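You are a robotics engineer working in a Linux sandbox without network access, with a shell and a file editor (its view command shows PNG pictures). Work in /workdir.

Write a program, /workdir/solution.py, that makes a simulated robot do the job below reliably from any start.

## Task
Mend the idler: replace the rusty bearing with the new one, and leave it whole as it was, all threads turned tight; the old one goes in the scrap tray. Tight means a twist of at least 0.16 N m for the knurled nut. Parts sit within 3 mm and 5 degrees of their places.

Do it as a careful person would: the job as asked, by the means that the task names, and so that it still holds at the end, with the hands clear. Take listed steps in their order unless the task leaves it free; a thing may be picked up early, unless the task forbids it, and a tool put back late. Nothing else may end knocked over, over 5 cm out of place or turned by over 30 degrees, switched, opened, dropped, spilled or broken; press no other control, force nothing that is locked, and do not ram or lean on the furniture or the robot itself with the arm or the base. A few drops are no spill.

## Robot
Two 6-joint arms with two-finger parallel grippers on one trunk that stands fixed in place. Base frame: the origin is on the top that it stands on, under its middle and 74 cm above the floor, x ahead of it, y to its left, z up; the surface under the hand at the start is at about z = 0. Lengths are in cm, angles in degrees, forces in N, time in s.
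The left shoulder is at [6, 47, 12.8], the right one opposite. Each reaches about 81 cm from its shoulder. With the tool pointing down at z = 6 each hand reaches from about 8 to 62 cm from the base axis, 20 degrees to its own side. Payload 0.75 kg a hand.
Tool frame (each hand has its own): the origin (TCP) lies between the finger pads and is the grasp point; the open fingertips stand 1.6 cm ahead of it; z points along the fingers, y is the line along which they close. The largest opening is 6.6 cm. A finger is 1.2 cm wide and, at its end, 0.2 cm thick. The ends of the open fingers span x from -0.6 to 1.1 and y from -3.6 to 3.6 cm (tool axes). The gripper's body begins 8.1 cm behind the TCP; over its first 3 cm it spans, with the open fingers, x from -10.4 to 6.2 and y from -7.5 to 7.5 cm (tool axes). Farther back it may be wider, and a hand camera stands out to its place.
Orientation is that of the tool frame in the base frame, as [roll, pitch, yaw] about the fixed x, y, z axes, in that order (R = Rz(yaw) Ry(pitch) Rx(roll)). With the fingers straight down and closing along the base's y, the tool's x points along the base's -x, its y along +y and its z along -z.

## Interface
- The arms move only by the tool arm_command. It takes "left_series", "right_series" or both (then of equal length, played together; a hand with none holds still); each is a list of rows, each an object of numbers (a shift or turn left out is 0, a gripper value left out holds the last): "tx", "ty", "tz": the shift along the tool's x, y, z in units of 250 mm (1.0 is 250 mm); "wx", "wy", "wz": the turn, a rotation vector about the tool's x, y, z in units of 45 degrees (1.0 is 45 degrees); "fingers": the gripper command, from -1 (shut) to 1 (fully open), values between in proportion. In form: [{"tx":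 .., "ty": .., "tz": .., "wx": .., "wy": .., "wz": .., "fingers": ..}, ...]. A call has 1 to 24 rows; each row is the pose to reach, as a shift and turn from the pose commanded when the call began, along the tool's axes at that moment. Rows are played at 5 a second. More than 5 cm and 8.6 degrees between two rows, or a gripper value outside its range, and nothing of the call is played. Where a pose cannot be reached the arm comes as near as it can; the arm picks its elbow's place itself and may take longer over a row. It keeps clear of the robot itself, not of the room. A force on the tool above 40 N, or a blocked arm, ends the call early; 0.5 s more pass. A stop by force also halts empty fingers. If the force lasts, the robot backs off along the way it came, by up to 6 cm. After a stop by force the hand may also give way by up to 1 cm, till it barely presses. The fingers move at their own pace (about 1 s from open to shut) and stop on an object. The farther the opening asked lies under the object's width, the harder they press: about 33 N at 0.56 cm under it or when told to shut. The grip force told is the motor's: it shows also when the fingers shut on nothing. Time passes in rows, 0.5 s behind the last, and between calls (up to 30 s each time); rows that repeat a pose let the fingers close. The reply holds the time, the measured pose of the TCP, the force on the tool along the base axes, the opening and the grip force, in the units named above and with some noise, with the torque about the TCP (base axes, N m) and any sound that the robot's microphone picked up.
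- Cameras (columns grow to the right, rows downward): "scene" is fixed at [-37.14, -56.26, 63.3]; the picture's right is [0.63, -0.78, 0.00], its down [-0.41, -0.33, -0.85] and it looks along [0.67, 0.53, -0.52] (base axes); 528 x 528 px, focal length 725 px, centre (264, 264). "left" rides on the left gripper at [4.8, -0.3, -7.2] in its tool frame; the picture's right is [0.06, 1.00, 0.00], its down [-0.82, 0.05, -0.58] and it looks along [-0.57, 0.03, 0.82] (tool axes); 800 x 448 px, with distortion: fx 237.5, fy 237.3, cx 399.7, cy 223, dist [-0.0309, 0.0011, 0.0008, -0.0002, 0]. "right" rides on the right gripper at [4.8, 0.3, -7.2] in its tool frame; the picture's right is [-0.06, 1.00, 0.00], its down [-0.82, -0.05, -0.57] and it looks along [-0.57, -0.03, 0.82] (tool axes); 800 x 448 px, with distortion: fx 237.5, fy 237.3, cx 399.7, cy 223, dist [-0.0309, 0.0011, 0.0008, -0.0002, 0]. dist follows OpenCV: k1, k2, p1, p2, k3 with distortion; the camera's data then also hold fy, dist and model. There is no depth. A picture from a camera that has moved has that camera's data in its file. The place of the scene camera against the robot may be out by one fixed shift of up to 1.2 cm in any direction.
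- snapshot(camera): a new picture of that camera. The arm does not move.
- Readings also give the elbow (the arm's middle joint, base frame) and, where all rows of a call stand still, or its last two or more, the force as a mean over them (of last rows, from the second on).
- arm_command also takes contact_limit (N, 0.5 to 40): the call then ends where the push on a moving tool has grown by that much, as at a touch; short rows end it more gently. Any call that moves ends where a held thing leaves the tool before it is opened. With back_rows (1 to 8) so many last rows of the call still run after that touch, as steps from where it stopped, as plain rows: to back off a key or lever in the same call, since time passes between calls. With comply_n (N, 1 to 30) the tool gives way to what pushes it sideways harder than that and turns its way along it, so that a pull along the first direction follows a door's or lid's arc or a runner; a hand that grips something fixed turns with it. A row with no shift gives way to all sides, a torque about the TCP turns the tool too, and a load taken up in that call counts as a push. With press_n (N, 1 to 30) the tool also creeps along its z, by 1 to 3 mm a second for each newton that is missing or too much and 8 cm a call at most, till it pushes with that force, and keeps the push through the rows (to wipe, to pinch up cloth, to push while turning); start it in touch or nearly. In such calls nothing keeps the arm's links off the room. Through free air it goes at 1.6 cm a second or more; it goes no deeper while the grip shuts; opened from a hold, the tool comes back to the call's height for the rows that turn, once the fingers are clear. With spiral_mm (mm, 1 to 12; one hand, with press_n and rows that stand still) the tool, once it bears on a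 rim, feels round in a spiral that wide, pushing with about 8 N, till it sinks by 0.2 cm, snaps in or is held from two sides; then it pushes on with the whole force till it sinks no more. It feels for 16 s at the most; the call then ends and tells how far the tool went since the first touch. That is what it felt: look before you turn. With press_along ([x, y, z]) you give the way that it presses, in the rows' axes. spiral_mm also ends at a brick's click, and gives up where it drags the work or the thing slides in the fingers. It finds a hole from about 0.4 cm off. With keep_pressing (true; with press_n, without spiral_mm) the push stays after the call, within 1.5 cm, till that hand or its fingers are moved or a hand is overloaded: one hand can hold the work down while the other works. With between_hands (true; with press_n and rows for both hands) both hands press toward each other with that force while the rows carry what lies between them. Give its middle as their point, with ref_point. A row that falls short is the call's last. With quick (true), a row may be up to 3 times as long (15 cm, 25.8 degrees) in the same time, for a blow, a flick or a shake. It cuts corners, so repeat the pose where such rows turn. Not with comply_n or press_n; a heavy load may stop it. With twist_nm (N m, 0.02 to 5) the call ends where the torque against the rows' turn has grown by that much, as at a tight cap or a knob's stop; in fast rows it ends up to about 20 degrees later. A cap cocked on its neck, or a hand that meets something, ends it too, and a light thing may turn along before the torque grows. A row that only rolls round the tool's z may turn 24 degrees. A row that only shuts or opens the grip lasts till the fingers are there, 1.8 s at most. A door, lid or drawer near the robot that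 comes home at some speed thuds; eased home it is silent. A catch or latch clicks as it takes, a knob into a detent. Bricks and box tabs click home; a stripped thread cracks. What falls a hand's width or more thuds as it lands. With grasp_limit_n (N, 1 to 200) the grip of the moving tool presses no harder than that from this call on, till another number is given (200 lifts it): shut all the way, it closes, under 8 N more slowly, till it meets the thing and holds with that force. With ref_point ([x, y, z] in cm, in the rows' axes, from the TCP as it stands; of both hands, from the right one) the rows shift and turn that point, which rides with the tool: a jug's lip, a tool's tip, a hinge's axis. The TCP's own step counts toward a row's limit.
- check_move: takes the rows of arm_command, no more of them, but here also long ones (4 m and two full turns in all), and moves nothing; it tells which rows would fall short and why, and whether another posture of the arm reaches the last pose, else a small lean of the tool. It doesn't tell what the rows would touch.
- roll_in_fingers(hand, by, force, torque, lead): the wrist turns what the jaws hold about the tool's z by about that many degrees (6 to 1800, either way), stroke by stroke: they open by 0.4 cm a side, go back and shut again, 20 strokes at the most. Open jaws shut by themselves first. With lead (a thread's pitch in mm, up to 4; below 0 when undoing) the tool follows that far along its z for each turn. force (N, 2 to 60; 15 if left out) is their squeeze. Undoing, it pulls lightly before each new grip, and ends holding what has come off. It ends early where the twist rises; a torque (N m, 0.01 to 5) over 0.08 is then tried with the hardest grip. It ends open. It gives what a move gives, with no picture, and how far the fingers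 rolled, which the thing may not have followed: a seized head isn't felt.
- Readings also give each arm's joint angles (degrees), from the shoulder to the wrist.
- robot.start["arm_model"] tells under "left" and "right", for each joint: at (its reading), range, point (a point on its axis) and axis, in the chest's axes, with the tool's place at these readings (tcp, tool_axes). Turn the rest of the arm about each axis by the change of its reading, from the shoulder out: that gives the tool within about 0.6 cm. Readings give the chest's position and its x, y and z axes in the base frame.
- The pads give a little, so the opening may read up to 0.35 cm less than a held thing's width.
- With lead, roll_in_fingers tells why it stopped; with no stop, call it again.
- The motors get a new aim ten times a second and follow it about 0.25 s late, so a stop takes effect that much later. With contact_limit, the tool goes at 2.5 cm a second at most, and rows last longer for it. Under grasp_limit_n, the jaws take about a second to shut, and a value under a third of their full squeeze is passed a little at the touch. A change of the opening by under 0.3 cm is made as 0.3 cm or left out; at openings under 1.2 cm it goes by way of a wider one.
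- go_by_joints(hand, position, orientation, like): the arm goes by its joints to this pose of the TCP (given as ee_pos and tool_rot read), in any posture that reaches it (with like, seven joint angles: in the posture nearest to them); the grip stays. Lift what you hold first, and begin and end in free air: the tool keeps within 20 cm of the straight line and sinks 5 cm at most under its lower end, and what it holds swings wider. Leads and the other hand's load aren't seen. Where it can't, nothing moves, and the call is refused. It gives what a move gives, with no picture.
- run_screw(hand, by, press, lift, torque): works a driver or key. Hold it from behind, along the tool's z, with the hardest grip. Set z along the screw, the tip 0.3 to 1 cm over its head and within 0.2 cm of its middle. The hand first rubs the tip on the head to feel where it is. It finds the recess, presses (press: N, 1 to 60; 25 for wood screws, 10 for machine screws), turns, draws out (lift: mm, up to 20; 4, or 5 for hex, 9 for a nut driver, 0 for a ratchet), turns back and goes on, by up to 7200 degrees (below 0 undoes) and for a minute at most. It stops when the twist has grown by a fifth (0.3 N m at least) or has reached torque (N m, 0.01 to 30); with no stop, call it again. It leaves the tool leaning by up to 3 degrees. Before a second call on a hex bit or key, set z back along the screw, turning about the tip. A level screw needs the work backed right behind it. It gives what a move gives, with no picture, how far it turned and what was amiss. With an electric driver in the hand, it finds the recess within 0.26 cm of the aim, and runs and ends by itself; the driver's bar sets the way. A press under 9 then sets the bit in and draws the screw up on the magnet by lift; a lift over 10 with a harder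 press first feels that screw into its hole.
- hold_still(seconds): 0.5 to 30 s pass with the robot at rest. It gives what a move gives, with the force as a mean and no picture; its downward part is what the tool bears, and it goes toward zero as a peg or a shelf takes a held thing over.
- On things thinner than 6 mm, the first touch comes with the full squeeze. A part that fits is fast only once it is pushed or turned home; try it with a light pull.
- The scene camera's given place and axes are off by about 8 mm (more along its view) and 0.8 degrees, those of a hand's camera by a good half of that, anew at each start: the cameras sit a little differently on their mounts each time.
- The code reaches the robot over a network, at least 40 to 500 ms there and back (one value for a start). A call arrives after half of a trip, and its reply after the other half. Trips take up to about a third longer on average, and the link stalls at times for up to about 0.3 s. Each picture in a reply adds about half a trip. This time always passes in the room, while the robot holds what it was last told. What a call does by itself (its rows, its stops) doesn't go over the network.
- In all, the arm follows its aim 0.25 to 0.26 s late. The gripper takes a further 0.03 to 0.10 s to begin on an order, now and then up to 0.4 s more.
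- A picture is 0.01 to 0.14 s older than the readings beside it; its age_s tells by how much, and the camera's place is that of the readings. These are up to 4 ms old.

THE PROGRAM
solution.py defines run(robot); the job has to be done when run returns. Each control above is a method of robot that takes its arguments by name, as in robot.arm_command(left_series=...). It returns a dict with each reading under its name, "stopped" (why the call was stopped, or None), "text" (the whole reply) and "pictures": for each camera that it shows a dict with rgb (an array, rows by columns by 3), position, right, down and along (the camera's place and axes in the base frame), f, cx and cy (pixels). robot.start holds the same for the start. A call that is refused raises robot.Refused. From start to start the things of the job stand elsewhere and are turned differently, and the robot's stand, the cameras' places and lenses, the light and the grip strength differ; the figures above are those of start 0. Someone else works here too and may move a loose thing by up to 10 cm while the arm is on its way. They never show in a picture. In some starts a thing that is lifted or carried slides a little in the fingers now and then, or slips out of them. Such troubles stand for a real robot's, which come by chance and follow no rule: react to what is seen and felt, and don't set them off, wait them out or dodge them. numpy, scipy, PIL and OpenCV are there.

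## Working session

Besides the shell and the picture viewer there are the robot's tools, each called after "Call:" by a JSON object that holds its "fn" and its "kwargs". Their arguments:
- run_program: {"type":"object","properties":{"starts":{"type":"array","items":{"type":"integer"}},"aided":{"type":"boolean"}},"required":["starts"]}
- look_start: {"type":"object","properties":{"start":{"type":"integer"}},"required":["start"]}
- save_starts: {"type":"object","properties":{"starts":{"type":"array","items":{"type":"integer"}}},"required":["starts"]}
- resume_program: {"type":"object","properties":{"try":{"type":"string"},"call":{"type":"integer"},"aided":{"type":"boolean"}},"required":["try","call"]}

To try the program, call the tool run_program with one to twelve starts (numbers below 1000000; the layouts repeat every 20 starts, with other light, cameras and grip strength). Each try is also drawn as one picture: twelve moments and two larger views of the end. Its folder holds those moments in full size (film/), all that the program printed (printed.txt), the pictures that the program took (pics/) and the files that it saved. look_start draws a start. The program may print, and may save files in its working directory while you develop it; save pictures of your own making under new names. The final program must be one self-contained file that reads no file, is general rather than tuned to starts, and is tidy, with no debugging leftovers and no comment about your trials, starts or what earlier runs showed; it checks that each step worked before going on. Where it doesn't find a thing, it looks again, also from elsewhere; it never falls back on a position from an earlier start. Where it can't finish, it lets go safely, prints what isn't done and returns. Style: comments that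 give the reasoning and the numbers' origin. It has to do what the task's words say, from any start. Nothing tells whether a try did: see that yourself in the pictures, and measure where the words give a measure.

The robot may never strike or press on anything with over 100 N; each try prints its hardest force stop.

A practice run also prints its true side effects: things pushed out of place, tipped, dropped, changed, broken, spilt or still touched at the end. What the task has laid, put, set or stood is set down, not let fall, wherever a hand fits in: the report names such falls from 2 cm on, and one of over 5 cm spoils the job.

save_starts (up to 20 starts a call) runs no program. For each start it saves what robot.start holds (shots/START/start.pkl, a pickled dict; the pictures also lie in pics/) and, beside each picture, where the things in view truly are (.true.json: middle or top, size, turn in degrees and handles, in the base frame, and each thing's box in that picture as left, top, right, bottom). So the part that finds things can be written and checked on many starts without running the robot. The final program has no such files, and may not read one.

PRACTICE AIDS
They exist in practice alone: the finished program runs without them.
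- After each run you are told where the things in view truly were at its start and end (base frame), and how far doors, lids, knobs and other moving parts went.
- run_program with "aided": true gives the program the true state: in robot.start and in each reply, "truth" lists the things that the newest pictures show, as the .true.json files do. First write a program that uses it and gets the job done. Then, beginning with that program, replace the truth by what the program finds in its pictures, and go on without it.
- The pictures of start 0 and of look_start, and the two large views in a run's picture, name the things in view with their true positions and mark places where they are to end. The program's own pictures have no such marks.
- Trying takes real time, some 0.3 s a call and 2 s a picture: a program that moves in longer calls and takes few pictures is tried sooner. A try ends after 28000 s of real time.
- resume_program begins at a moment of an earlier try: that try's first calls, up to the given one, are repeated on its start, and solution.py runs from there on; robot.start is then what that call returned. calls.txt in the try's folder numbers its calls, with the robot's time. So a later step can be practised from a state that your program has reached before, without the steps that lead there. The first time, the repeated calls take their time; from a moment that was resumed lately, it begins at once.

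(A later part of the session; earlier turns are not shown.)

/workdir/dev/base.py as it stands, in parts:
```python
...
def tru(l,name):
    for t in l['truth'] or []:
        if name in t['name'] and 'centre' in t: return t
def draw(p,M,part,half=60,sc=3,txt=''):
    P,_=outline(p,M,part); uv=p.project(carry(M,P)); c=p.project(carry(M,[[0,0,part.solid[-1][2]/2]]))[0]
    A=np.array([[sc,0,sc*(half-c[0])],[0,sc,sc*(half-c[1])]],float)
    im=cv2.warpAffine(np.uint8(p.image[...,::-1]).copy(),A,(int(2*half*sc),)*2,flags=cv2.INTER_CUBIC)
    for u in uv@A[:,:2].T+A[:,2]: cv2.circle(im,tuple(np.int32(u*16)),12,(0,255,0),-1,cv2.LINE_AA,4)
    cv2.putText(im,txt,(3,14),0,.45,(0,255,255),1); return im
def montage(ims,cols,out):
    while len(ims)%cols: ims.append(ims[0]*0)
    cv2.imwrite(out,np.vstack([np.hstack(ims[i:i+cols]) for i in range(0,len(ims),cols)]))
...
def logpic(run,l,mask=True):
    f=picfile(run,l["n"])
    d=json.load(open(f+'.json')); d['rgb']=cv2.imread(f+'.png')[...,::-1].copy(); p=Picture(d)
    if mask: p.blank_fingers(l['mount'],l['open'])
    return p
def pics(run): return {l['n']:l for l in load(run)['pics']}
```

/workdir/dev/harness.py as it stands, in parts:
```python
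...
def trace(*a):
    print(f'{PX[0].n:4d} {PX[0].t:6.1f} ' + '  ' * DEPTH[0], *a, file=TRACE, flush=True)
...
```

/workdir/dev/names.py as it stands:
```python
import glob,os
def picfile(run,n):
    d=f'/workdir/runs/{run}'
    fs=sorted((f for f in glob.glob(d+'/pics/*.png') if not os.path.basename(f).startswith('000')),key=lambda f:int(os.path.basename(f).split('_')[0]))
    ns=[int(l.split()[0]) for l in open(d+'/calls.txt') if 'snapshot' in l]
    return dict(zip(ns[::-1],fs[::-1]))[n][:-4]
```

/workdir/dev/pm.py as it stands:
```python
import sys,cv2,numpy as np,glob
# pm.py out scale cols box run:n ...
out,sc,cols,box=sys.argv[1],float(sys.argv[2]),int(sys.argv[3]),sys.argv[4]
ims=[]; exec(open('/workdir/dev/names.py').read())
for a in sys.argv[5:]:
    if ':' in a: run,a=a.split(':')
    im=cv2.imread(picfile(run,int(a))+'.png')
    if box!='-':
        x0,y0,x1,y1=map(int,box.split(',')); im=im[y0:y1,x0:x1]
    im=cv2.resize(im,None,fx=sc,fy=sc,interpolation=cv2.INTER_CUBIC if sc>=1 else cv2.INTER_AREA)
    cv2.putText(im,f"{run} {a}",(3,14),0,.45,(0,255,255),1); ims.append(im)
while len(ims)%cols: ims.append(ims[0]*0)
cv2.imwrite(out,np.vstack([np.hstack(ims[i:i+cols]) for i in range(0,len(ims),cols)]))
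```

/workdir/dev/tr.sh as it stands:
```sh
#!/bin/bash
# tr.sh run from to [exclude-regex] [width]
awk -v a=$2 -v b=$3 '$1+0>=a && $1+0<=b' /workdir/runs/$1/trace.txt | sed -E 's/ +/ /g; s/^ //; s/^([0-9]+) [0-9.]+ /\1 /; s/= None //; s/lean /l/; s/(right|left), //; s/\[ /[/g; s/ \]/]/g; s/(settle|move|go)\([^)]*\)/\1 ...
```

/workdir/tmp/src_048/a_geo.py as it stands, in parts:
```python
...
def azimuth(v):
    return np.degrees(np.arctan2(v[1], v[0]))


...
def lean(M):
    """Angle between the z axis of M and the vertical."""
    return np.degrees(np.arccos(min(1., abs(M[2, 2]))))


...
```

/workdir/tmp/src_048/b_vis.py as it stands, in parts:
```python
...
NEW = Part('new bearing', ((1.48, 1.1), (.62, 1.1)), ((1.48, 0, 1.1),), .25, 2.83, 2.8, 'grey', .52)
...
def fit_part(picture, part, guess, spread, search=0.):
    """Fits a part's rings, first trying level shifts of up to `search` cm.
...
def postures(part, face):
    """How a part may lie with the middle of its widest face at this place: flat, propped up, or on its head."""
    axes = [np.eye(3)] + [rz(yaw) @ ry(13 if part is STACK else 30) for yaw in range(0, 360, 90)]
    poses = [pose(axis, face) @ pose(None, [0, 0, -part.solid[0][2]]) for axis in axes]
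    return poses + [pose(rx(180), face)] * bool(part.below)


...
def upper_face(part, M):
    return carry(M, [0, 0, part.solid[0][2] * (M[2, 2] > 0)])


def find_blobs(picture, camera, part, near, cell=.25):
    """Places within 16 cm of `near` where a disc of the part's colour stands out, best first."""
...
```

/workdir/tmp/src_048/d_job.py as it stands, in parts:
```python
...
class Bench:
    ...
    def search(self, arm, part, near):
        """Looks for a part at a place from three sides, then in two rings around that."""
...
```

```bash
cd /workdir && cat > dev/t57.py <<'E'
exec(open('/workdir/dev/base.py').read())
run='048_start178'; L=pics(run); ims=[]
print(L[33].keys())
for n in 33,35,37,255,257,259,477:
    l=L[n]; p=logpic(run,l); cam=l['cam'] if 'cam' in l else None
    t=tru(l,'new bearing'); print(n,t)
    part=NEW; top=1.1
    for place in find_blobs(p,cam,part,np.array([28.6,37.5,0])):
        out=[]
        for g in postures(part,place+[0,0,top]):
            M,s=fit_part(p,part,inv(cam)@g,(1,1,.5,15,15,.01),.6); W=cam@M
            out.append((round(s,2),round(lean(W)),round(azimuth(W[:2,2])),round(upper_face(part,W)[2],1)))
            if norm(place[:2]-[25,44])<3: ims.append(draw(p,M,part,35,3,f'{n} {s:.2f}'))
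        print('  ',place,out)
montage(ims,5,'/workdir/tmp/a.png')
E
python3 dev/t57.py
```

```text
dict_keys(['n', 'side', 'cam', 'tool', 'B', 'open', 'mount', 'lens', 'held', 'part', 'truth', 'fn'])
33 {'name': 'new bearing', 'centre': [25.1, 44.0, 1.3], 'size': [3.0, 2.9, 1.1], 'yaw': 8.0, 'tilt': 39, 'foot_top_z': [-0.2, 2.9]}
   [24.85 44.25  0.4 ] [(np.float64(0.4), 7, 119, np.float64(1.8)), (np.float64(0.3), 32, -24, np.float64(1.4)), (np.float64(0.55), 31, 104, np.float64(1.3)), (np.float64(0.39), 32, -180, np.float64(1.9)), (np.float64(0.36), 43, -76, np.float64(1.8))]
   [43.1 22.5  0.4] [(np.float64(0.18), 10, 7, np.float64(1.5)), (0.0, 30, 0, np.float64(1.5)), (np.float64(0.12), 20, 80, np.float64(1.8)), (np.float64(0.22), 33, -150, np.float64(1.3)), (0.0, 30, -90, np.float64(1.5))]
   [43.35 22.5   0.4 ] [(np.float64(0.18), 4, -57, np.float64(1.5)), (0.0, 30, 0, np.float64(1.5)), (np.float64(0.13), 30, 102, np.float64(1.9)), (np.float64(0.19), 33, -150, np.float64(1.3)), (0.0, 30, -90, np.float64(1.5))]
35 {'name': 'new bearing', 'centre': [25.1, 44.0, 1.3], 'size': [3.0, 2.9, 1.1], 'yaw': 8.0, 'tilt': 39, 'foot_top_z': [-0.2, 2.9]}
   [14.35 50.75  0.4 ] [(np.float64(0.09), 11, -81, np.float64(1.5)), (np.float64(0.13), 34, -2, np.float64(1.2)), (0.0, 30, 90, np.float64(1.5)), (np.float64(0.04), 25, -167, np.float64(1.6)), (np.float64(0.09), 31, -80, np.float64(1.5))]
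   [24.85 44.5   0.4 ] [(np.float64(0.3), 9, 46, np.float64(1.6)), (np.float64(0.27), 29, 4, np.float64(1.2)), (np.float64(0.27), 32, 108, np.float64(1.6)), (np.float64(0.28), 34, 178, np.float64(1.9)), (np.float64(0.29), 46, -92, np.float64(1.5))]
   [25.1 44.5  0.4] [(np.float64(0.3), 9, 46, np.float64(1.6)), (np.float64(0.29), 24, 25, np.float64(1.5)), (np.float64(0.28), 32, 110, np.float64(1.6)), (np.float64(0.29), 18, 145, np.float64(1.3)), (np.float64(0.3), 47, -93, np.float64(1.5))]
   [43.35 22.5   0.4 ] [(np.float64(0.08), 4, -174, np.float64(1.4)), (0.0, 30, 0, np.float64(1.5)), (np.float64(0.06), 30, 85, np.float64(1.3)), (np.float64(0.06), 31, -178, np.float64(1.2)), (0.0, 30, -90, np.float64(1.5))]
37 {'name': 'new bearing', 'centre': [25.1, 44.0, 1.3], 'size': [3.0, 2.9, 1.1], 'yaw': 8.0, 'tilt': 39, 'foot_top_z': [-0.2, 2.9]}
   [24.85 44.25  0.4 ] [(0.0, 0, -99, np.float64(1.5)), (0.0, 30, 0, np.float64(1.4)), (0.0, 30, 90, np.float64(1.5)), (0.0, 30, 180, np.float64(1.6)), (0.0, 30, -90, np.float64(1.6))]
   [25.35 42.75  0.4 ] [(np.float64(0.19), 3, 74, np.float64(1.5)), (np.float64(0.17), 36, 17, np.float64(1.3)), (np.float64(0.32), 38, 106, np.float64(1.0)), (np.float64(0.2), 35, 177, np.float64(1.3)), (np.float64(0.17), 32, -84, np.float64(1.7))]
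   [43.1 22.5  0.4] [(np.float64(0.22), 6, -164, np.float64(1.7)), (0.0, 30, 0, np.float64(1.5)), (np.float64(0.1), 42, 92, np.float64(1.9)), (np.float64(0.18), 31, -163, np.float64(1.6)), (0.0, 30, -90, np.float64(1.5))]
   [43.35 22.5   0.4 ] [(np.float64(0.21), 3, -158, np.float64(1.6)), (0.0, 30, 0, np.float64(1.5)), (np.float64(0.15), 21, 87, np.float64(2.0)), (np.float64(0.21), 24, -149, np.float64(2.0)), (0.0, 30, -90, np.float64(1.5))]
255 {'name': 'new bearing', 'centre': [25.1, 44.0, 1.3], 'size': [3.0, 2.9, 1.1], 'yaw': 8.0, 'tilt': 39, 'foot_top_z': [-0.2, 2.9]}
   [24.85 44.5   0.4 ] [(np.float64(0.42), 8, 74, np.float64(1.7)), (np.float64(0.4), 29, -26, np.float64(1.1)), (np.float64(0.54), 32, 103, np.float64(1.3)), (np.float64(0.33), 23, 173, np.float64(1.3)), (np.float64(0.38), 37, -93, np.float64(1.8))]
   [43.35 22.75  0.4 ] [(0.0, 38, -81, np.float64(1.1)), (0.0, 30, 0, np.float64(1.5)), (np.float64(0.16), 26, 106, np.float64(2.1)), (np.float64(0.1), 33, -176, np.float64(1.1)), (0.0, 30, -90, np.float64(1.5))]
257 {'name': 'new bearing', 'centre': [25.1, 44.0, 1.3], 'size': [3.0, 2.9, 1.1], 'yaw': 8.0, 'tilt': 39, 'foot_top_z': [-0.2, 2.9]}
   [13.85 51.25  0.4 ] [(np.float64(0.04), 4, -46, np.float64(1.5)), (np.float64(0.1), 33, -5, np.float64(1.3)), (0.0, 30, 90, np.float64(1.5)), (np.float64(0.04), 27, -168, np.float64(1.6)), (np.float64(0.08), 32, -80, np.float64(1.3))]
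   [24.85 44.5   0.4 ] [(np.float64(0.27), 13, 35, np.float64(1.7)), (np.float64(0.26), 31, 2, np.float64(1.3)), (np.float64(0.37), 28, 99, np.float64(0.9)), (np.float64(0.27), 33, 179, np.float64(2.0)), (np.float64(0.27), 46, -96, np.float64(1.6))]
   [43.35 22.75  0.4 ] [(np.float64(0.07), 6, -169, np.float64(1.4)), (0.0, 30, 0, np.float64(1.5)), (np.float64(0.06), 30, 94, np.float64(1.3)), (np.float64(0.06), 30, -179, np.float64(1.3)), (0.0, 30, -90, np.float64(1.5))]
259 {'name': 'new bearing', 'centre': [25.1, 44.0, 1.3], 'size': [3.0, 2.9, 1.1], 'yaw': 8.0, 'tilt': 39, 'foot_top_z': [-0.2, 2.9]}
   [24.85 44.5   0.4 ] [(np.float64(0.62), 2, 58, np.float64(1.6)), (np.float64(0.49), 44, -22, np.float64(1.1)), (np.float64(0.55), 30, 92, np.float64(1.4)), (np.float64(0.41), 37, 163, np.float64(1.3)), (np.float64(0.57), 35, -73, np.float64(1.4))]
   [43.1  22.75  0.4 ] [(np.float64(0.24), 3, -63, np.float64(1.5)), (0.0, 30, 0, np.float64(1.5)), (np.float64(0.13), 31, 79, np.float64(1.9)), (np.float64(0.2), 39, -161, np.float64(1.6)), (0.0, 30, -90, np.float64(1.5))]
   [43.35 22.75  0.4 ] [(np.float64(0.25), 8, -22, np.float64(1.4)), (0.0, 30, 0, np.float64(1.5)), (np.float64(0.19), 23, 63, np.float64(2.0)), (np.float64(0.19), 32, -169, np.float64(1.7)), (0.0, 30, -90, np.float64(1.5))]
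   [25.35 43.    0.4 ] [(np.float64(0.2), 5, 130, np.float64(1.4)), (np.float64(0.17), 32, -12, np.float64(1.4)), (np.float64(0.22), 37, 101, np.float64(1.1)), (np.float64(0.23), 33, 172, np.float64(1.2)), (np.float64(0.21), 37, -84, np.float64(1.9))]
   [40.6 22.5  0.4] [(np.float64(0.23), 10, -6, np.float64(1.4)), (0.0, 30, 0, np.float64(1.5)), (np.float64(0.19), 30, 82, np.float64(1.8)), (np.float64(0.25), 26, -163, np.float64(1.5)), (0.0, 30, -90, np.float64(1.5))]
477 {'name': 'new bearing', 'centre': [25.1, 44.0, 1.3], 'size': [3.0, 2.9, 1.1], 'yaw': 8.0, 'tilt': 39, 'foot_top_z': [-0.2, 2.9]}
   [24.85 44.5   0.4 ] [(np.float64(0.54), 22, 112, np.float64(1.5)), (np.float64(0.45), 21, -20, np.float64(1.1)), (np.float64(0.71), 37, 111, np.float64(1.8)), (np.float64(0.55), 22, 121, np.float64(1.5)), (np.float64(0.53), 23, -73, np.float64(1.6))]
```

View /workdir/tmp/a.png

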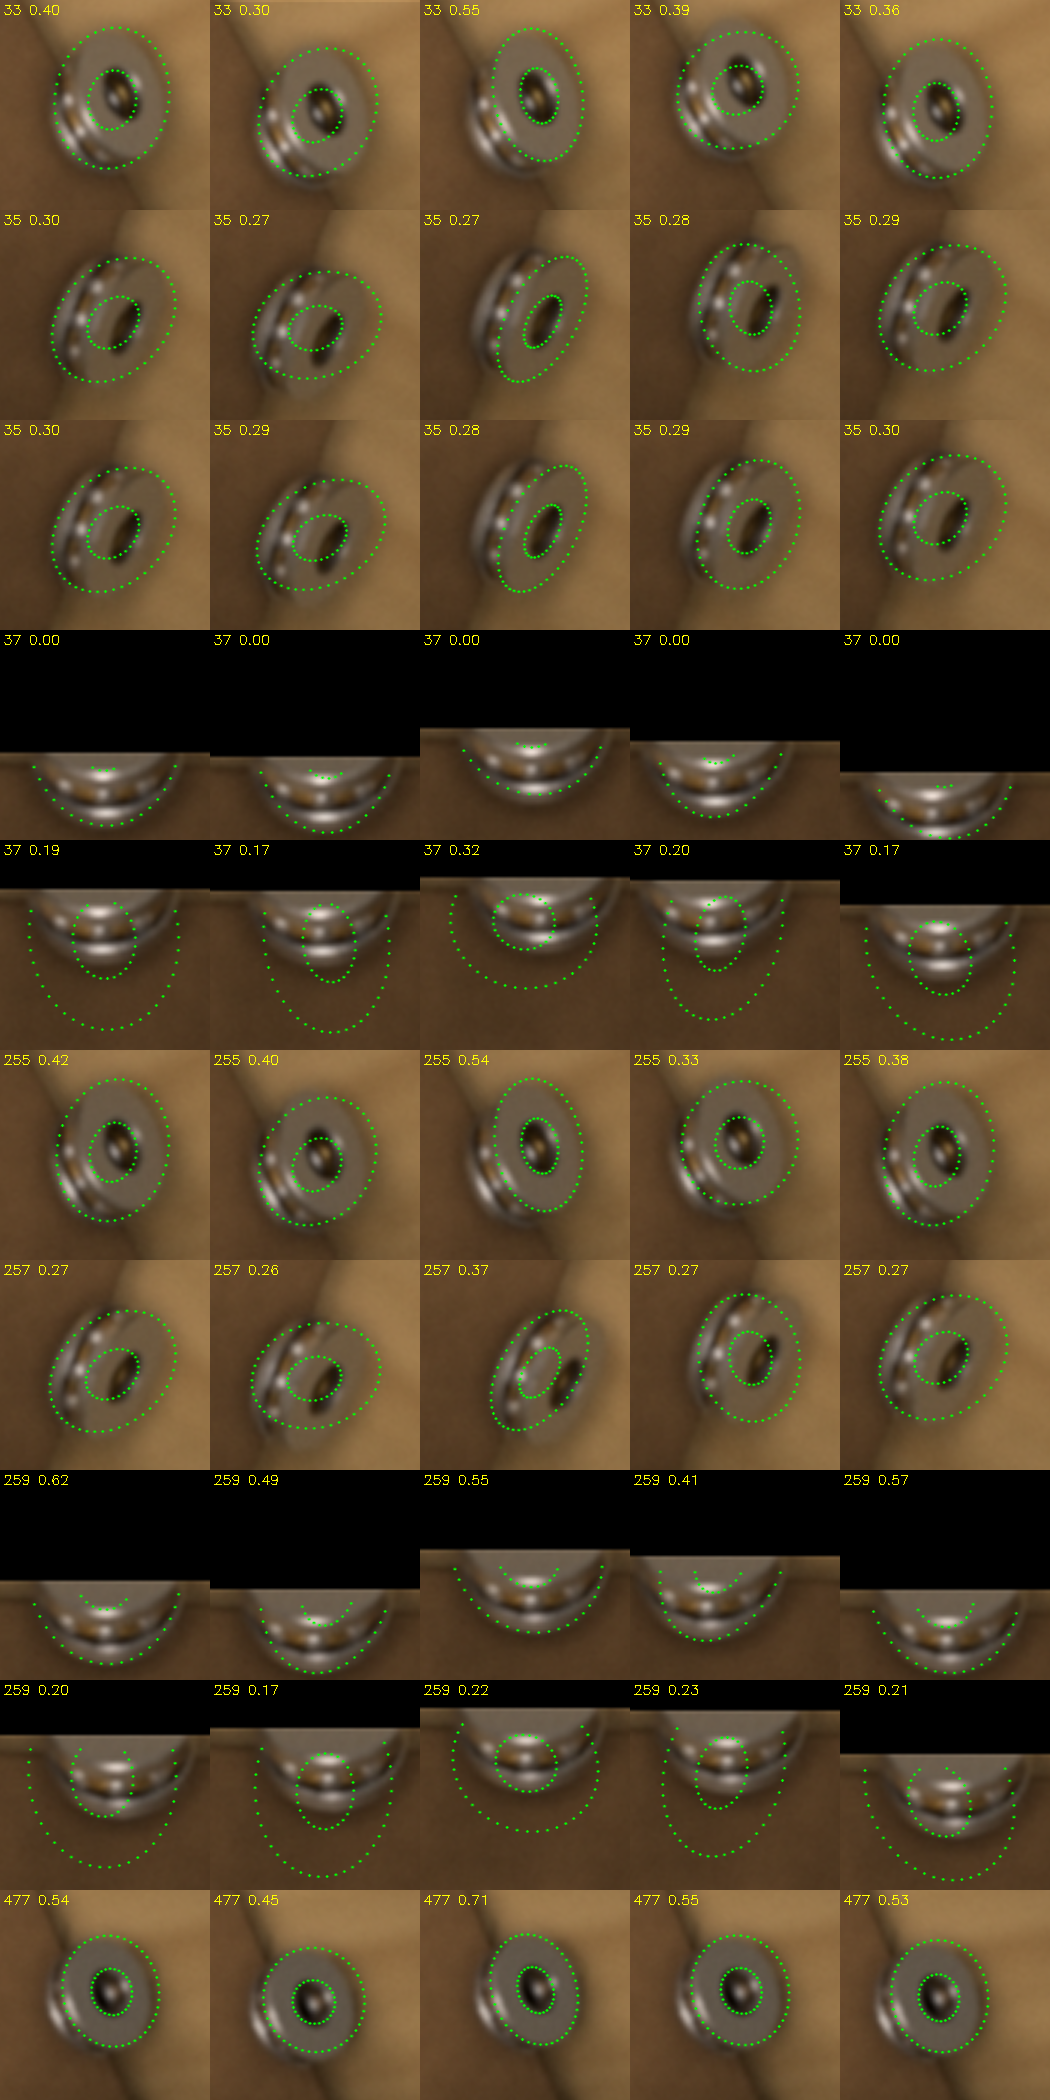

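```bash
cd /workdir && cat > dev/t58.py <<'E'
import glob,re,numpy as np
full=0
for f in sorted(glob.glob('/workdir/runs/0[234]*/trace.txt')):
    L=open(f).read().split('\n')
    full+=any('===== rest' in l for l in L) and any('===== survey' in l for l in L)
    for i,l in enumerate(L):
        m=re.search(r'TROUBLE the (.*) slipped out',l)
        if m:
            name=m.group(1); step=[x for x in L[:i] if '=====' in x][-1].split()[-1]
            prev=[re.sub(' +',' ',x)[:60] for x in L[:i] if not re.search('TRUE|sighted|STOPPED',x)][-1]
            bef=[x for x in L[:i] if 'TRUE' in x and name in x and 'leaflet' not in x][-1:]
            aft=[x for x in L[i:] if 'TRUE' in x and name in x and 'leaflet' not in x][:1]
            g=lambda a:a[0][a[0].index('['):] if a else None
            print(f.split('/')[-2],step,name,'|',prev,'|',g(bef),'->',g(aft))
print(full)
E
python3 dev/t58.py; ls runs/048_start191/film | tail -3
```

```text
021_start11 nutoff nut |  85 173.6 best_yaw(left, nut, [21], 3.55) = [36.81 17.19 0.6 | [23.7, 5.9, 11.4] 0 173.0 -> [23.7, 5.9, 11.6] 0 135.0
021_start11 nutoff nut |  112 220.3 best_yaw(left, nut, [21], 3.55) = [36.76 17.23 0. | [23.7, 5.9, 11.6] 0 -175.0 -> [36.2, 24.8, 2.6] 180 -9.0
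021_start11 nuton nut |  453 758.8 . tip [ 0.07 -0.41 11.47] lean 0.5 q5 -166 open 2 | [23.7, 6.5, 11.5] 180 -135.0 -> [23.7, 6.5, 11.5] 180 96.0
021_start4 scrap rusty bearing |  231 493.5 < pick = None tip [-8.56 4.44 2.15] lean 0.3 q5 - | [13.3, 9.6, 2.5] 0 0 -> [13.3, 9.5, 0.6] 0 0
021_start6 nutoff nut |  92 203.5 best_yaw(left, nut, [21], 3.55) = [27.79 18.28 0.6 | [23.3, 1.7, 11.4] 0 60.0 -> [23.3, 1.8, 11.5] 0 23.0
021_start7 nutoff nut |  87 191.7 nut_is_free() = True tip [-0.16 -0.19 11.81] lean  | [5.5, 20.3, 11.4] 0 -173.0 -> [5.4, 20.3, 11.6] 0 154.0
025_start18 nutoff nut |  94 180.1 nut_is_free() = True tip [ 0.17 0.44 12.06] lean 1 | [24.7, -1.2, 11.4] 0 128.0 -> [24.7, -1.2, 11.6] 0 92.0
025_start19 stackoff pulley |  148 267.8 best_yaw(left, pulley, [-53.29 -38.29 -23.29 -8.2 | [32.6, 11.2, 6.4] 0 0 -> [32.6, 11.3, 6.4] 0 0
027_start5 nutoff nut |  126 230.2 . tip [ 0.2 -0.67 12.41] lean 2.1 q5 -165 open 2. | [41.0, 4.7, 11.6] 0 116.0 -> [41.0, 4.7, 11.6] 0 83.0
028_start0 newon new bearing |  276 538.0 > approach(<function Job.bring_over.<locals>.<lam | [13.3, 1.3, 2.4] 0 0 -> [12.8, 1.8, 0.6] 0 0
028_start19 stackoff pulley |  135 262.4 best_yaw(left, pulley, [-53.29 -38.29 -23.29 -8.2 | [32.6, 11.2, 6.4] 0 0 -> [32.6, 11.2, 6.9] 1 0
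028_start19 stackoff pulley |  202 352.9 best_yaw(left, pulley, [-63.58 -48.58 -33.58 -18. | [32.7, 10.9, 14.6] 0 0 -> [4.0, 14.6, 2.5] 0 0
028_start2 nutoff nut |  83 172.4 nut_is_free() = True tip [ 0.22 0.39 11.73] lean 0 | [19.1, -6.1, 11.4] 0 145.0 -> [19.1, -6.1, 11.6] 0 127.0
029_start110 stackoff pulley |  157 272.1 best_yaw(left, pulley, [-12.88 2.12 17.12 32.12 4 | [26.3, 3.0, 14.4] 1 0 -> [30.5, 14.7, 3.3] 11 0
030_start110 nutoff nut |  95 194.8 best_yaw(left, nut, [-35.85 -20.85 -5.85 9.15 24.1 | [26.4, 3.2, 11.6] 0 138.0 -> [20.2, 11.1, 2.9] 180 30.0
030_start110 stackoff pulley |  213 391.9 . tip [0.01 0.12 8.76] lean 0.3 q5 41 open 3.21 M | [26.4, 3.2, 6.9] 0 0 -> [26.4, 3.2, 6.4] 0 0
030_start110 scrap rusty bearing |  338 602.5 best_yaw(right, rusty bearing, [-291.36 -276.36 - | [36.1, -24.2, 23.2] 0 0 -> [43.4, -23.2, 1.0] 180 0
030_start123 nutoff nut |  110 207.8 best_yaw(left, nut, [-19.18 -4.18 10.82 25.82 40. | [22.4, 7.9, 11.5] 0 133.0 -> [25.5, 17.9, 0.8] 0 29.0
031_start123 stackoff pulley |  144 252.1 best_yaw(left, pulley, [-14.03 0.97 15.97 30.97 4 | [22.3, 7.6, 14.4] 1 0 -> [33.7, 15.5, 2.5] 0 0
038_start124 stackoff pulley |  155 295.5 best_yaw(left, pulley, [-15. 0. 15. 30. 45. 60. 7 | [22.5, 5.0, 14.6] 0 0 -> [40.3, 15.8, 2.5] 0 0
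038_start124 stackoff pulley |  263 483.2 best_yaw(left, pulley, [-15. 0. 15. 30. 45. 60. 7 | [40.3, 15.9, 4.3] 0 0 -> [38.7, 16.0, 2.5] 0 0
038_start136 newon new bearing |  270 495.2 > approach(<function Job.bring_over.<locals>.<lam | [32.5, 0.1, 2.3] 0 0 -> [32.4, 0.0, 0.6] 0 0
038_start145 scrap rusty bearing |  203 356.4 . tip [-0.09 0.11 4.75] lean 0.1 q5 -3 open 2.77  | [41.0, 4.7, 4.8] 0 0 -> [41.0, 4.7, 5.3] 1 0
041_start138 stackoff pulley |  150 267.9 > slide(pulley, 12.10) | [24.7, -1.1, 11.9] 1 0 -> [24.7, -1.1, 6.4] 0 0
041_start185 scrap rusty bearing |  262 446.1 grip(rusty bearing, [24.11 3.75 0.23]/0.2, 200) = | [24.0, 3.9, 0.6] 0 0 -> [24.1, 4.0, 0.6] 0 0
042_start141 stackon pulley |  336 673.9 grip(pulley, [ 7.04 15.04 -0.08]/0.1, 200) = True | [7.8, 15.0, 2.5] 0 0 -> [7.8, 14.8, 2.5] 0 0
043_start159 scrap rusty bearing |  247 431.6 best_yaw(right, rusty bearing, [-295.75 -280.75 - | [18.8, 1.4, 2.8] 0 0 -> [21.2, -2.5, 0.6] 0 0
043_start159 newon new bearing |  310 532.5 > approach(<function Job.bring_over.<locals>.<lam | [33.9, 39.5, 3.4] 0 0 -> [34.1, 39.5, 1.5] 0 0
043_start169 nutoff nut |  117 264.6 < regrip_nut = None tip [ 0.23 -0.27 11.45] lean  | [27.1, 15.4, 11.6] 2 75.0 -> [26.8, 14.8, 11.6] 0 129.0
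045_start176 nutoff nut |  109 260.8 spin_nut(-1) = True tip [ 0.22 0.46 11.56] lean 0 | [14.9, -5.7, 11.5] 0 66.0 -> [25.4, 19.1, 1.3] 90 -142.0
046_start168 nutoff nut |  310 539.9 < regrip_nut = None tip [ 0.19 -0.2 11.46] lean 0 | [23.5, 17.1, 11.6] 0 -38.0 -> [23.3, 17.3, 11.6] 0 -49.0
046_start168 nutoff nut |  357 616.9 < regrip_nut = None tip [ 0.24 -0.3 11.43] lean 0 | [23.3, 17.3, 11.6] 0 143.0 -> [38.8, 5.1, 1.1] 43 18.0
047_start154 nutoff nut |  172 284.2 < regrip_nut = None tip [ 0.16 -0.31 11.32] lean  | [12.7, 17.9, 11.6] 0 -180.0 -> [12.4, 17.5, 11.6] 0 -134.0
048_start180 newon new bearing |  306 577.7 grip(new bearing, [18.29 4.08 0.2 ]/0.1, 200) = T | [17.4, 4.5, 0.6] 0 0 -> [17.5, 4.5, 0.6] 0 0
048_start191 nutoff nut |  124 229.0 nut_is_free(-30) = True tip [ 0.28 -1.21 12.33] l | [23.7, 5.9, 11.6] 0 -79.0 -> [40.5, -21.6, 1.3] 90 127.0
109
09_300s.png
10_357s.png
11_431s.png
```

View /workdir/runs/048_start191/film.png

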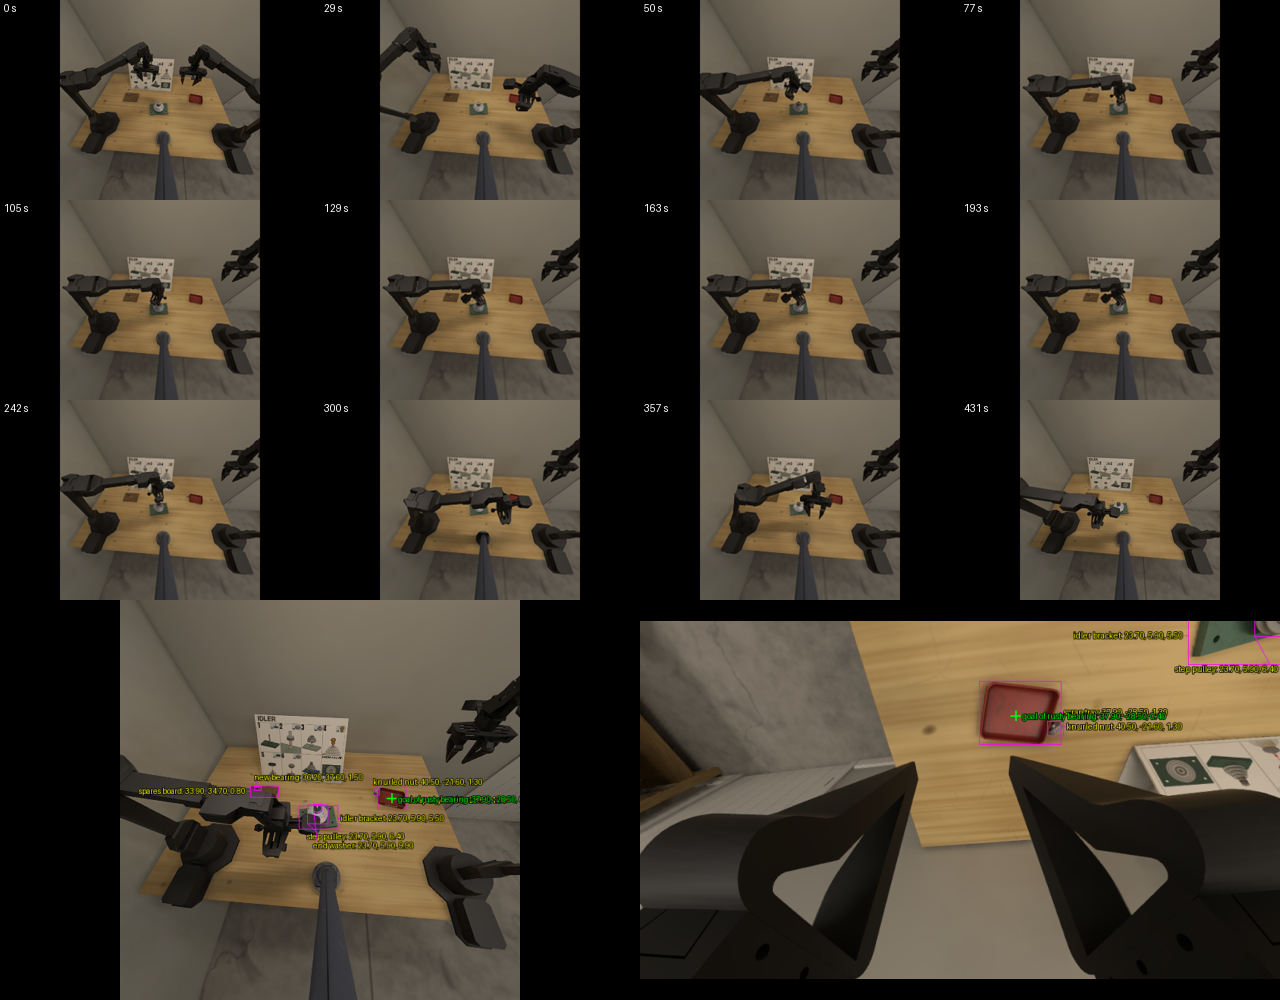

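```bash
cd /workdir && dev/tr.sh 048_start191 133 215 'spot\(\) $|sighted' | head -90; cat dev/harness.py; cat dev/traced.py
```

```text
133 go tip [0.1 0. 14.68] l0.2 q5 1 open 4.69 Mz -0.02 
135 go tip [-0.78 -0.79 13.35] l0.4 q5 -50 open 4.69 Mz -0.04 
137 go tip [1.08 -0.05 13.72] l0.2 q5 52 open 4.69 Mz 0.02 
139 go tip [11.7 -0.09 14.87] l0.2 q5 1 open 4.69 Mz -0.02 
141 go tip [5.73 10.23 14.58] l0.1 q5 1 open 4.69 Mz 0.00 
143 go tip [-5.96 10.44 14.55] l0.1 q5 1 open 4.69 Mz -0.03 
145 go tip [-11.75 -0.12 15.02] l0.3 q5 1 open 4.69 Mz 0.02 
146 spot() = [0.01 -2.2 0.63]/40.6 
146 < search = [0.01 -2.2 0.63]/40.6 tip [-11.75 -0.12 15.02] l0.3 q5 1 open 4.69 Mz 0.02 
148 < recover tip [-11.75 -0.12 15.02] l0.3 q5 1 open 4.69 Mz 0.02 
150 go tip [-11.6 -7.15 14.73] l0.1 q5 1 open 5.00 Mz 0.00 
152 go tip [-17.33 2.95 14.56] l0.2 q5 1 open 5.00 Mz -0.07 
154 go tip [-20.76 9.96 38.86] l1.5 q5 42 open 5.00 Mz 0.09 
157 go tip [-13.96 -13.51 15.76] l10.4 q5 37 open 5.00 Mz 0.04 
159 go tip [0.39 -7.18 14.56] l0.0 q5 1 open 5.00 Mz -0.01 
161 go tip [-11.67 13.49 14.66] l0.0 q5 1 open 5.00 Mz 0.03 
163 go tip [-12.43 -17.25 17.42] l21.9 q5 1 open 5.00 Mz 0.02 
164 spot_on_edge([7], nut) 
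164 TROUBLE the nut was not found
167 move tip [-12.47 -17.37 20.58] l22.3 q5 1 open 4.69 Mz 0.03 
169 < recover tip [-12.47 -17.37 20.58] l22.3 q5 1 open 4.69 Mz 0.03 
171 go tip [-11.5 -7.33 14.43] l0.1 q5 1 open 5.00 Mz -0.07 
173 go tip [-17.54 2.87 14.65] l0.4 q5 0 open 5.00 Mz -0.01 
175 go tip [-20.71 10.03 38.83] l1.8 q5 42 open 5.00 Mz 0.07 
178 go tip [-14.08 -13.54 16.14] l11.0 q5 37 open 5.00 Mz -0.03 
180 go tip [0.2 -7.35 14.42] l0.2 q5 1 open 5.00 Mz -0.01 
182 go tip [-11.68 13.51 14.58] l0.1 q5 1 open 5.00 Mz -0.03 
184 go tip [-12.44 -17.32 17.24] l22.1 q5 1 open 5.00 Mz 0.04 
185 spot_on_edge([7], nut) = [-4.53 -6.84 1.36]/89.9 
185 < search = [-4.53 -6.84 1.36]/89.9 tip [-12.44 -17.32 17.24] l22.1 q5 1 open 5.00 Mz 0.04 
189 move tip [-24.32 -13.64 22.68] l20.4 q5 -34 open 4.10 Mz -0.09 
189 TROUBLE the left arm did not get to [-5. -6. 6.]
193 < recover tip [-24.47 -13.56 23.61] l21.6 q5 -34 open 4.69 Mz -0.05 
197 move tip [-12.05 -7.81 23.69] l22.1 q5 83 open 5.00 Mz 0.14 
197 go tip [-12.05 -7.81 23.69] l22.1 q5 83 open 5.00 Mz 0.14 
200 go tip [-16.81 -11.26 18.68] l34.3 q5 -87 open 5.00 Mz -0.20 
203 go tip [-17.37 -7.34 23.86] l12.8 q5 65 open 5.00 Mz -0.09 
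205 go tip [-16.11 -9.94 14.22] l0.2 q5 1 open 5.00 Mz -0.04 
207 go tip [-16.06 -15.05 16.85] l19.0 q5 42 open 5.00 Mz -0.08 
209 go tip [-4.91 -9.4 14.92] l2.5 q5 1 open 5.00 Mz -0.06 
211 go tip [-16.08 8.73 14.67] l0.2 q5 1 open 5.00 Mz -0.03 
212 spot_on_edge([7], nut) 
212 TROUBLE the nut was not found
215 move tip [-16.08 8.74 17.81] l0.5 q5 1 open 4.69 Mz 0.03 


# ======================= DEV HARNESS =======================
import pickle, traceback, sys, functools
np.set_printoptions(precision=2, suppress=True, linewidth=220)
class Proxy:
    def __init__(s, robot, n=0):
        s.r, s.n, s.start, s.Refused, s.truth, s.t = robot, n, robot.start, robot.Refused, {}, 0
        s.note(robot.start)
    def note(s, r):
        s.t = r.get('t', s.t); s.last = r
        for t in r.get('truth') or []:
            if 'centre' in t: s.truth[t['name']] = dict(t, n=s.n)
    def __getattr__(s, k):
        f = getattr(s.r, k)
        def g(**kw):
            try: r = f(**kw)
            except s.Refused as e: trace('REFUSED', e); print('[refused]', end=' '); raise
            s.n += 1; s.note(r); return r
        return g
TRACE = open('trace.txt', 'w'); LOG = []; CALLS = []; DEPTH = [0]; PX = [None]; JOB = [None]
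def trace(*a):
    print(f'{PX[0].n:4d} {PX[0].t:6.1f} ' + '  ' * DEPTH[0], *a, file=TRACE, flush=True)
def brief(v):
    if isinstance(v, Arm): return v.side
    if isinstance(v, Part): return v.name
    if isinstance(v, Picture): return 'pic'
    if isinstance(v, np.ndarray): return f'{v[:3,3]}/{lean(v):.1f}' if v.shape == (4, 4) else str(v)
    if isinstance(v, (float, np.floating)): return f'{v:.2f}'
    if isinstance(v, tuple) and len(v) < 4: return '(' + ','.join(map(brief, v)) + ')'
    if isinstance(v, (list, type({}.values()))): return f'[{len(v)}]'
    return str(v)[:60]
def tipof(a):
    B = a.bracket()[:3, 3] if a.anchor is not None else 0
    return f'tip {a.tool()[:3,3]-B} lean {lean(a.tool()):.1f} q5 {a.q[5]:.0f} open {a.opening:.2f} Mz {a.twist:.2f}' + (f' part {(a.tool()@a.held)[:3,3]-B}/{lean(a.tool()@a.held):.1f}' if a.part and a.held is not None else '') + (f' STOP {a.stopped}' if a.stopped else '')
def traced(cls, name, head=False):
    import inspect
    static = isinstance(inspect.getattr_static(cls, name), staticmethod); f = getattr(cls, name)
    def g(*a, **k):
        arm = next((x for x in a if isinstance(x, Arm)), None)
        if arm is None and not static and name not in ('spot', 'spot_on_edge', 'free_place'): arm = a[0].main
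        args = ', '.join([brief(x) for x in a[0 if static else 1:]] + [f'{n}={brief(v)}' for n, v in k.items()])
        if name in ('refit', 'spot', 'spot_slab'): args = ''
        if head: trace(f'> {name}({args})')
        DEPTH[0] += 1
        try: r = f(*a, **k)
        finally: DEPTH[0] -= 1
        if name != 'refit' or sys._getframe(1).f_code.co_name in ('close_in', 'lay'):
            trace(f'< {name}' if head else f'{name}({args})', '=', brief(r), tipof(arm) if arm else '', f'held {brief(arm.held)}' if name == 'measure_held' else '')
        return r
    setattr(cls, name, staticmethod(g) if static else g)
for n in 'settle lower roll grip release move'.split(): traced(Arm, n)
for n in HEADS.split(): traced(Job, n, True)
for n in LINES.split(): traced(Job, n)
_snap, _call, _sight = Arm.snap, Arm.call, Arm.sight
SEEN = {}
def snap(self):
    p = _snap(self); P = PX[0]
    LOG.append(dict(n=P.n, side=self.side, cam=self.camera(), tool=self.tool(), B=None if self.anchor is None else self.bracket(), open=self.opening, mount=self.mount, lens=self.lens(), held=self.held, part=self.part and self.part.name, truth=P.last.get('truth'), fn=sys._getframe(1).f_code.co_name + '/' + sys._getframe(2).f_code.co_name))
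    for k, t in P.truth.items():
        if t['n'] == P.n and 'leaflet' not in k:
            v = (t['centre'], t['tilt'], t['yaw'] if 'brack' in k or 'nut' in k else 0)
            if SEEN.get(k) != v: SEEN[k] = v; trace('      TRUE', k, *v)
    return p
def call(self, rows, **kw):
    try: _call(self, rows, **kw)
    finally:
        r = PX[0].last; h = self.side
        CALLS.append(dict(n=PX[0].n, side=h, q=self.q, qc=self.command, way=self.way.copy(), F=r.get(h + '_mean force', r[h + '_force']), M=r[h + '_wrist_torque'], load=self.load, part=self.part and self.part.name))
        if self.stopped: trace('STOPPED', self.stopped, 'F', r[h + '_force'])
        for l in r['text'].split('\n'):
            if any(w in l.lower() for w in ('sound', 'thud', 'click', 'crack', 'heard')): trace('SOUND', l[:150])
        if VERBOSE and self.part: trace('   .', tipof(self), 'F', np.array(r.get(h + '_mean force', r[h + '_force'])))
def sight(self, *a, **k):
    b = inv(self.bracket()) @ self.tool(); r = _sight(self, *a, **k); d = (inv(self.bracket()) @ self.tool())[:3, 3] - b[:3, 3]
    trace('sighted', r, 'shift', d)
    if LOG: LOG[-1].update(cam=self.camera(), tool=self.tool(), B=self.bracket(), mount=self.mount, lens=self.lens())
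    return r
_play = Arm.play
def play(self, poses, free=True):
    top = max(M[2, 3] for M in poses)
    if any(norm(gap(M, self.home)) < .01 for M in poses[1:-1]): trace('DETOUR')
    elif top > 26 and top > max(poses[0][2, 3], poses[-1][2, 3]) + 2: trace('HIGHWAY')
    return _play(self, poses, free)
Arm.snap, Arm.call, Arm.sight, Arm.play = snap, call, sight, play
PARTS = {p.name: p for p in (NUT, STACK, OLD, NEW)}
def enc(v):
    return ('part', v.name) if isinstance(v, Part) else ('arm', v.side) if isinstance(v, Arm) else ('list', [enc(x) for x in v]) if isinstance(v, list) else ('dict', [(enc(k), enc(x)) for k, x in v.items()]) if isinstance(v, dict) else ('raw', v)
def dump(job):
    return dict(n=PX[0].n, job={k: enc(v) for k, v in job.__dict__.items()}, arms={a.side: {k: enc(v) for k, v in a.__dict__.items() if k != 'robot'} for a in job.arms})
def restore(robot, S):
    job = Job.__new__(Job); arms = {h: Arm.__new__(Arm) for h in S['arms']}
    dec = lambda e: PARTS[e[1]] if e[0] == 'part' else arms[e[1]] if e[0] == 'arm' else [dec(x) for x in e[1]] if e[0] == 'list' else {dec(k): dec(x) for k, x in e[1]} if e[0] == 'dict' else e[1]
    for h, a in arms.items(): a.__dict__.update({k: dec(v) for k, v in S['arms'][h].items()}, robot=robot, home=pose(pointing_down(180), [35, .8 * SHOULDER[h][1], 28]))
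    job.__dict__.update({k: dec(v) for k, v in S['job'].items()})
    return job
SHORT = 'survey nutoff stackoff scrap newon stackon nuton rest'.split()
_ti = Trouble.__init__
def ti(self, *a):
    _ti(self, *a); trace('TROUBLE', *a); print(f'[{PX[0].n}: {a[0]}]', end=' ')
Trouble.__init__ = ti
def run(robot):
    import time; t0 = time.time()
    S = pickle.load(open(f'{RESUME[0]}/ck_{RESUME[1]}.pkl', 'rb')) if RESUME else None
    P = PX[0] = Proxy(robot, S['n'] if S else 0)
    job = JOB[0] = restore(P, S) if S else Job(P)
    steps = list(zip(SHORT, [f for _, f in job.steps()]))
    if S: steps = steps[SHORT.index(RESUME[1]):]
    try:
        for name, step in steps:
            pickle.dump(dump(job), open(f'ck_{name}.pkl', 'wb'))
            trace('=====', name); print(f'{name}@{P.n}', end=' ')
            job.persist(step)
            if name == UNTIL: break
        print('DONE', P.n, P.t, job.main.side, f'wall {time.time() - t0:.0f} cpu {time.process_time():.0f}')
    except Exception as e:
        trace(traceback.format_exc()); print('FAILED', P.n, repr(e))
    pickle.dump(dict(pics=LOG, calls=CALLS), open('log.pkl', 'wb'))
HEADS='centre_washer calibrate search examine pick grasp lay grip_on_shaft regrip_nut slide hover recover approach tighten'
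LINES='go spot_slab spot spot_on_edge measure_held free_place height_on_shaft nut_is_free best_yaw spin_nut refit washer_offset'
```

```bash
cd /workdir && ls -t dev | head -20; for f in $(ls -t dev/exp*.py | head -4); do echo "--- $f"; cat $f; done; python3 dev/pm.py tmp/a.png 1 2 - 048_start191:131 146 184 140
```

```text
t58.py
t57.py
t56.py
exp17.py
t55.py
t54.py
rep.sh
t53.py
t45.py
t52.py
harness.py
traced.py
t51.py
t50.py
t49.py
t48.py
exp16.py
jb.py
exp15.py
exp14.py
--- dev/exp17.py

def steps(self):
    def cycles():
        a=self.main
        if NUT in self.mounted: self.unscrew()
        else: self.take_upright(NUT, TIP[0]-.05); self.bring_over(NUT, TIP[0]-.05)
        for k in K:
            a.roll(-160-a.q[5]); yaw=azimuth(a.tool()[:2,0])
            self.hover(STUD_TOP + .4, yaw, .06)
            a.press(4, a.held_height() - STUD_TOP + .1)
            by=RNG.uniform(150,326); a.roll(by,15)
            if self.nut_is_free(): print(f'notake{by:.0f}',end=' '); a.rise(.3); continue
            self.mounted[NUT]=STUD_TOP-.15
            for i in range(5):
                self.spin_nut(30-self.STROKE)
                if self.nut_is_free(-30): break
            else: print('STUCK'); return
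            print(f'{by:.0f}:{i+1}',end=' ')
            del self.mounted[NUT]
    return [('a',self.survey),('b',cycles)]
K=iter(range(12)); RNG=np.random.default_rng()
Job.steps=steps
--- dev/exp16.py

def sc(self):
    arm = self.main
    if not ONCE: raise SystemError
    ONCE.pop()
    pass
    for part in NEW, OLD:
        try:
            self.draw_off(part); self.take(arm, part); self.lay(arm, self.free_place(12, [arm]))
            self.grasp(arm, part, arm.heading(self.lying[part][:3, 3]) + self.ANY_YAW, -35)
            self.lay(arm, self.free_place(12, [arm]), 47)
            self.lying[part] = pose(None, self.lying[part][:3, 3] * [1, 1, 0] + [2, 1, 0])
            trace('===== edge', part.name); print('edge', part.name, PX[0].n, end=' ')
            self.take(arm, part); print('got', PX[0].n, end='; ')
            self.lay(arm, self.parking_place(part, arm))
        except Trouble: pass
ONCE = [1]
Job.scrap_old_bearing = sc
--- dev/exp15.py

_sn = Job.start_nut; ONCE = [1]
def sn(self):
    arm = self.main
    if ONCE:
        ONCE.pop()
        yaw = self.bring_over(NUT, TIP[0] - .05)
        arm.settle(pose(None, [.5, -.1, 0]) @ self.held_at(STUD_TOP + .8, yaw), .1, .2)
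        self.mounted[NUT] = STUD_TOP - .15
        return
    for k in range(8):
        n = PX[0].n; _sn(self); print('start', PX[0].n - n, end=' ')
        for j in range(4):
            self.spin_nut(-1)
            if self.nut_is_free(): break
        print('off', j + 1, end='; ')
        del self.mounted[NUT]; arm.rise(.8, .4)
    _sn(self)
Job.start_nut = sn
--- dev/exp14.py

def run(robot):
    P = PX[0] = Proxy(robot); a = Arm(P, 'left')
    f = open('exp.txt', 'w')
    def rep(tag):
        d = a.command - a.q
        print(tag, 'q', a.q[[1, 2, 4]], 'qc-q', d[:5], file=f)
    q0 = np.array([-40, 40, 33., 0, 107, 0])
    a.send([a.q + (q0 - a.q) * k for k in np.linspace(.1, 1, 12)] + [q0] * 3); rep('arrive')
    for k in range(25):
        a.call([dict(tx=0.)] * 2); rep('still')
    for k in range(12):
        a.roll(160 * (-1) ** k); rep('roll')
    for k in range(20):
        a.send([q0 + [0, -1, 6, 0, -5, 0], q0, q0, q0]); rep('bob')
    for k in range(20):
        a.send([q0 + [0, 0, 4, 0, -4, 0]] * 2); a.send([q0 + [0, 0, 1, 0, -1, 0]] + [q0] * 3); rep('two')
    for k in range(10):
        a.jaws(3 + 2 * (k % 2)); rep('jaws')Traceback (most recent call last):
  File "/workdir/dev/pm.py", line 7, in <module>
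    im=cv2.imread(picfile(run,int(a))+'.png')
                  ~~~~~~~^^^^^^^^^^^^
  File "<string>", line 6, in picfile
KeyError: 184
```

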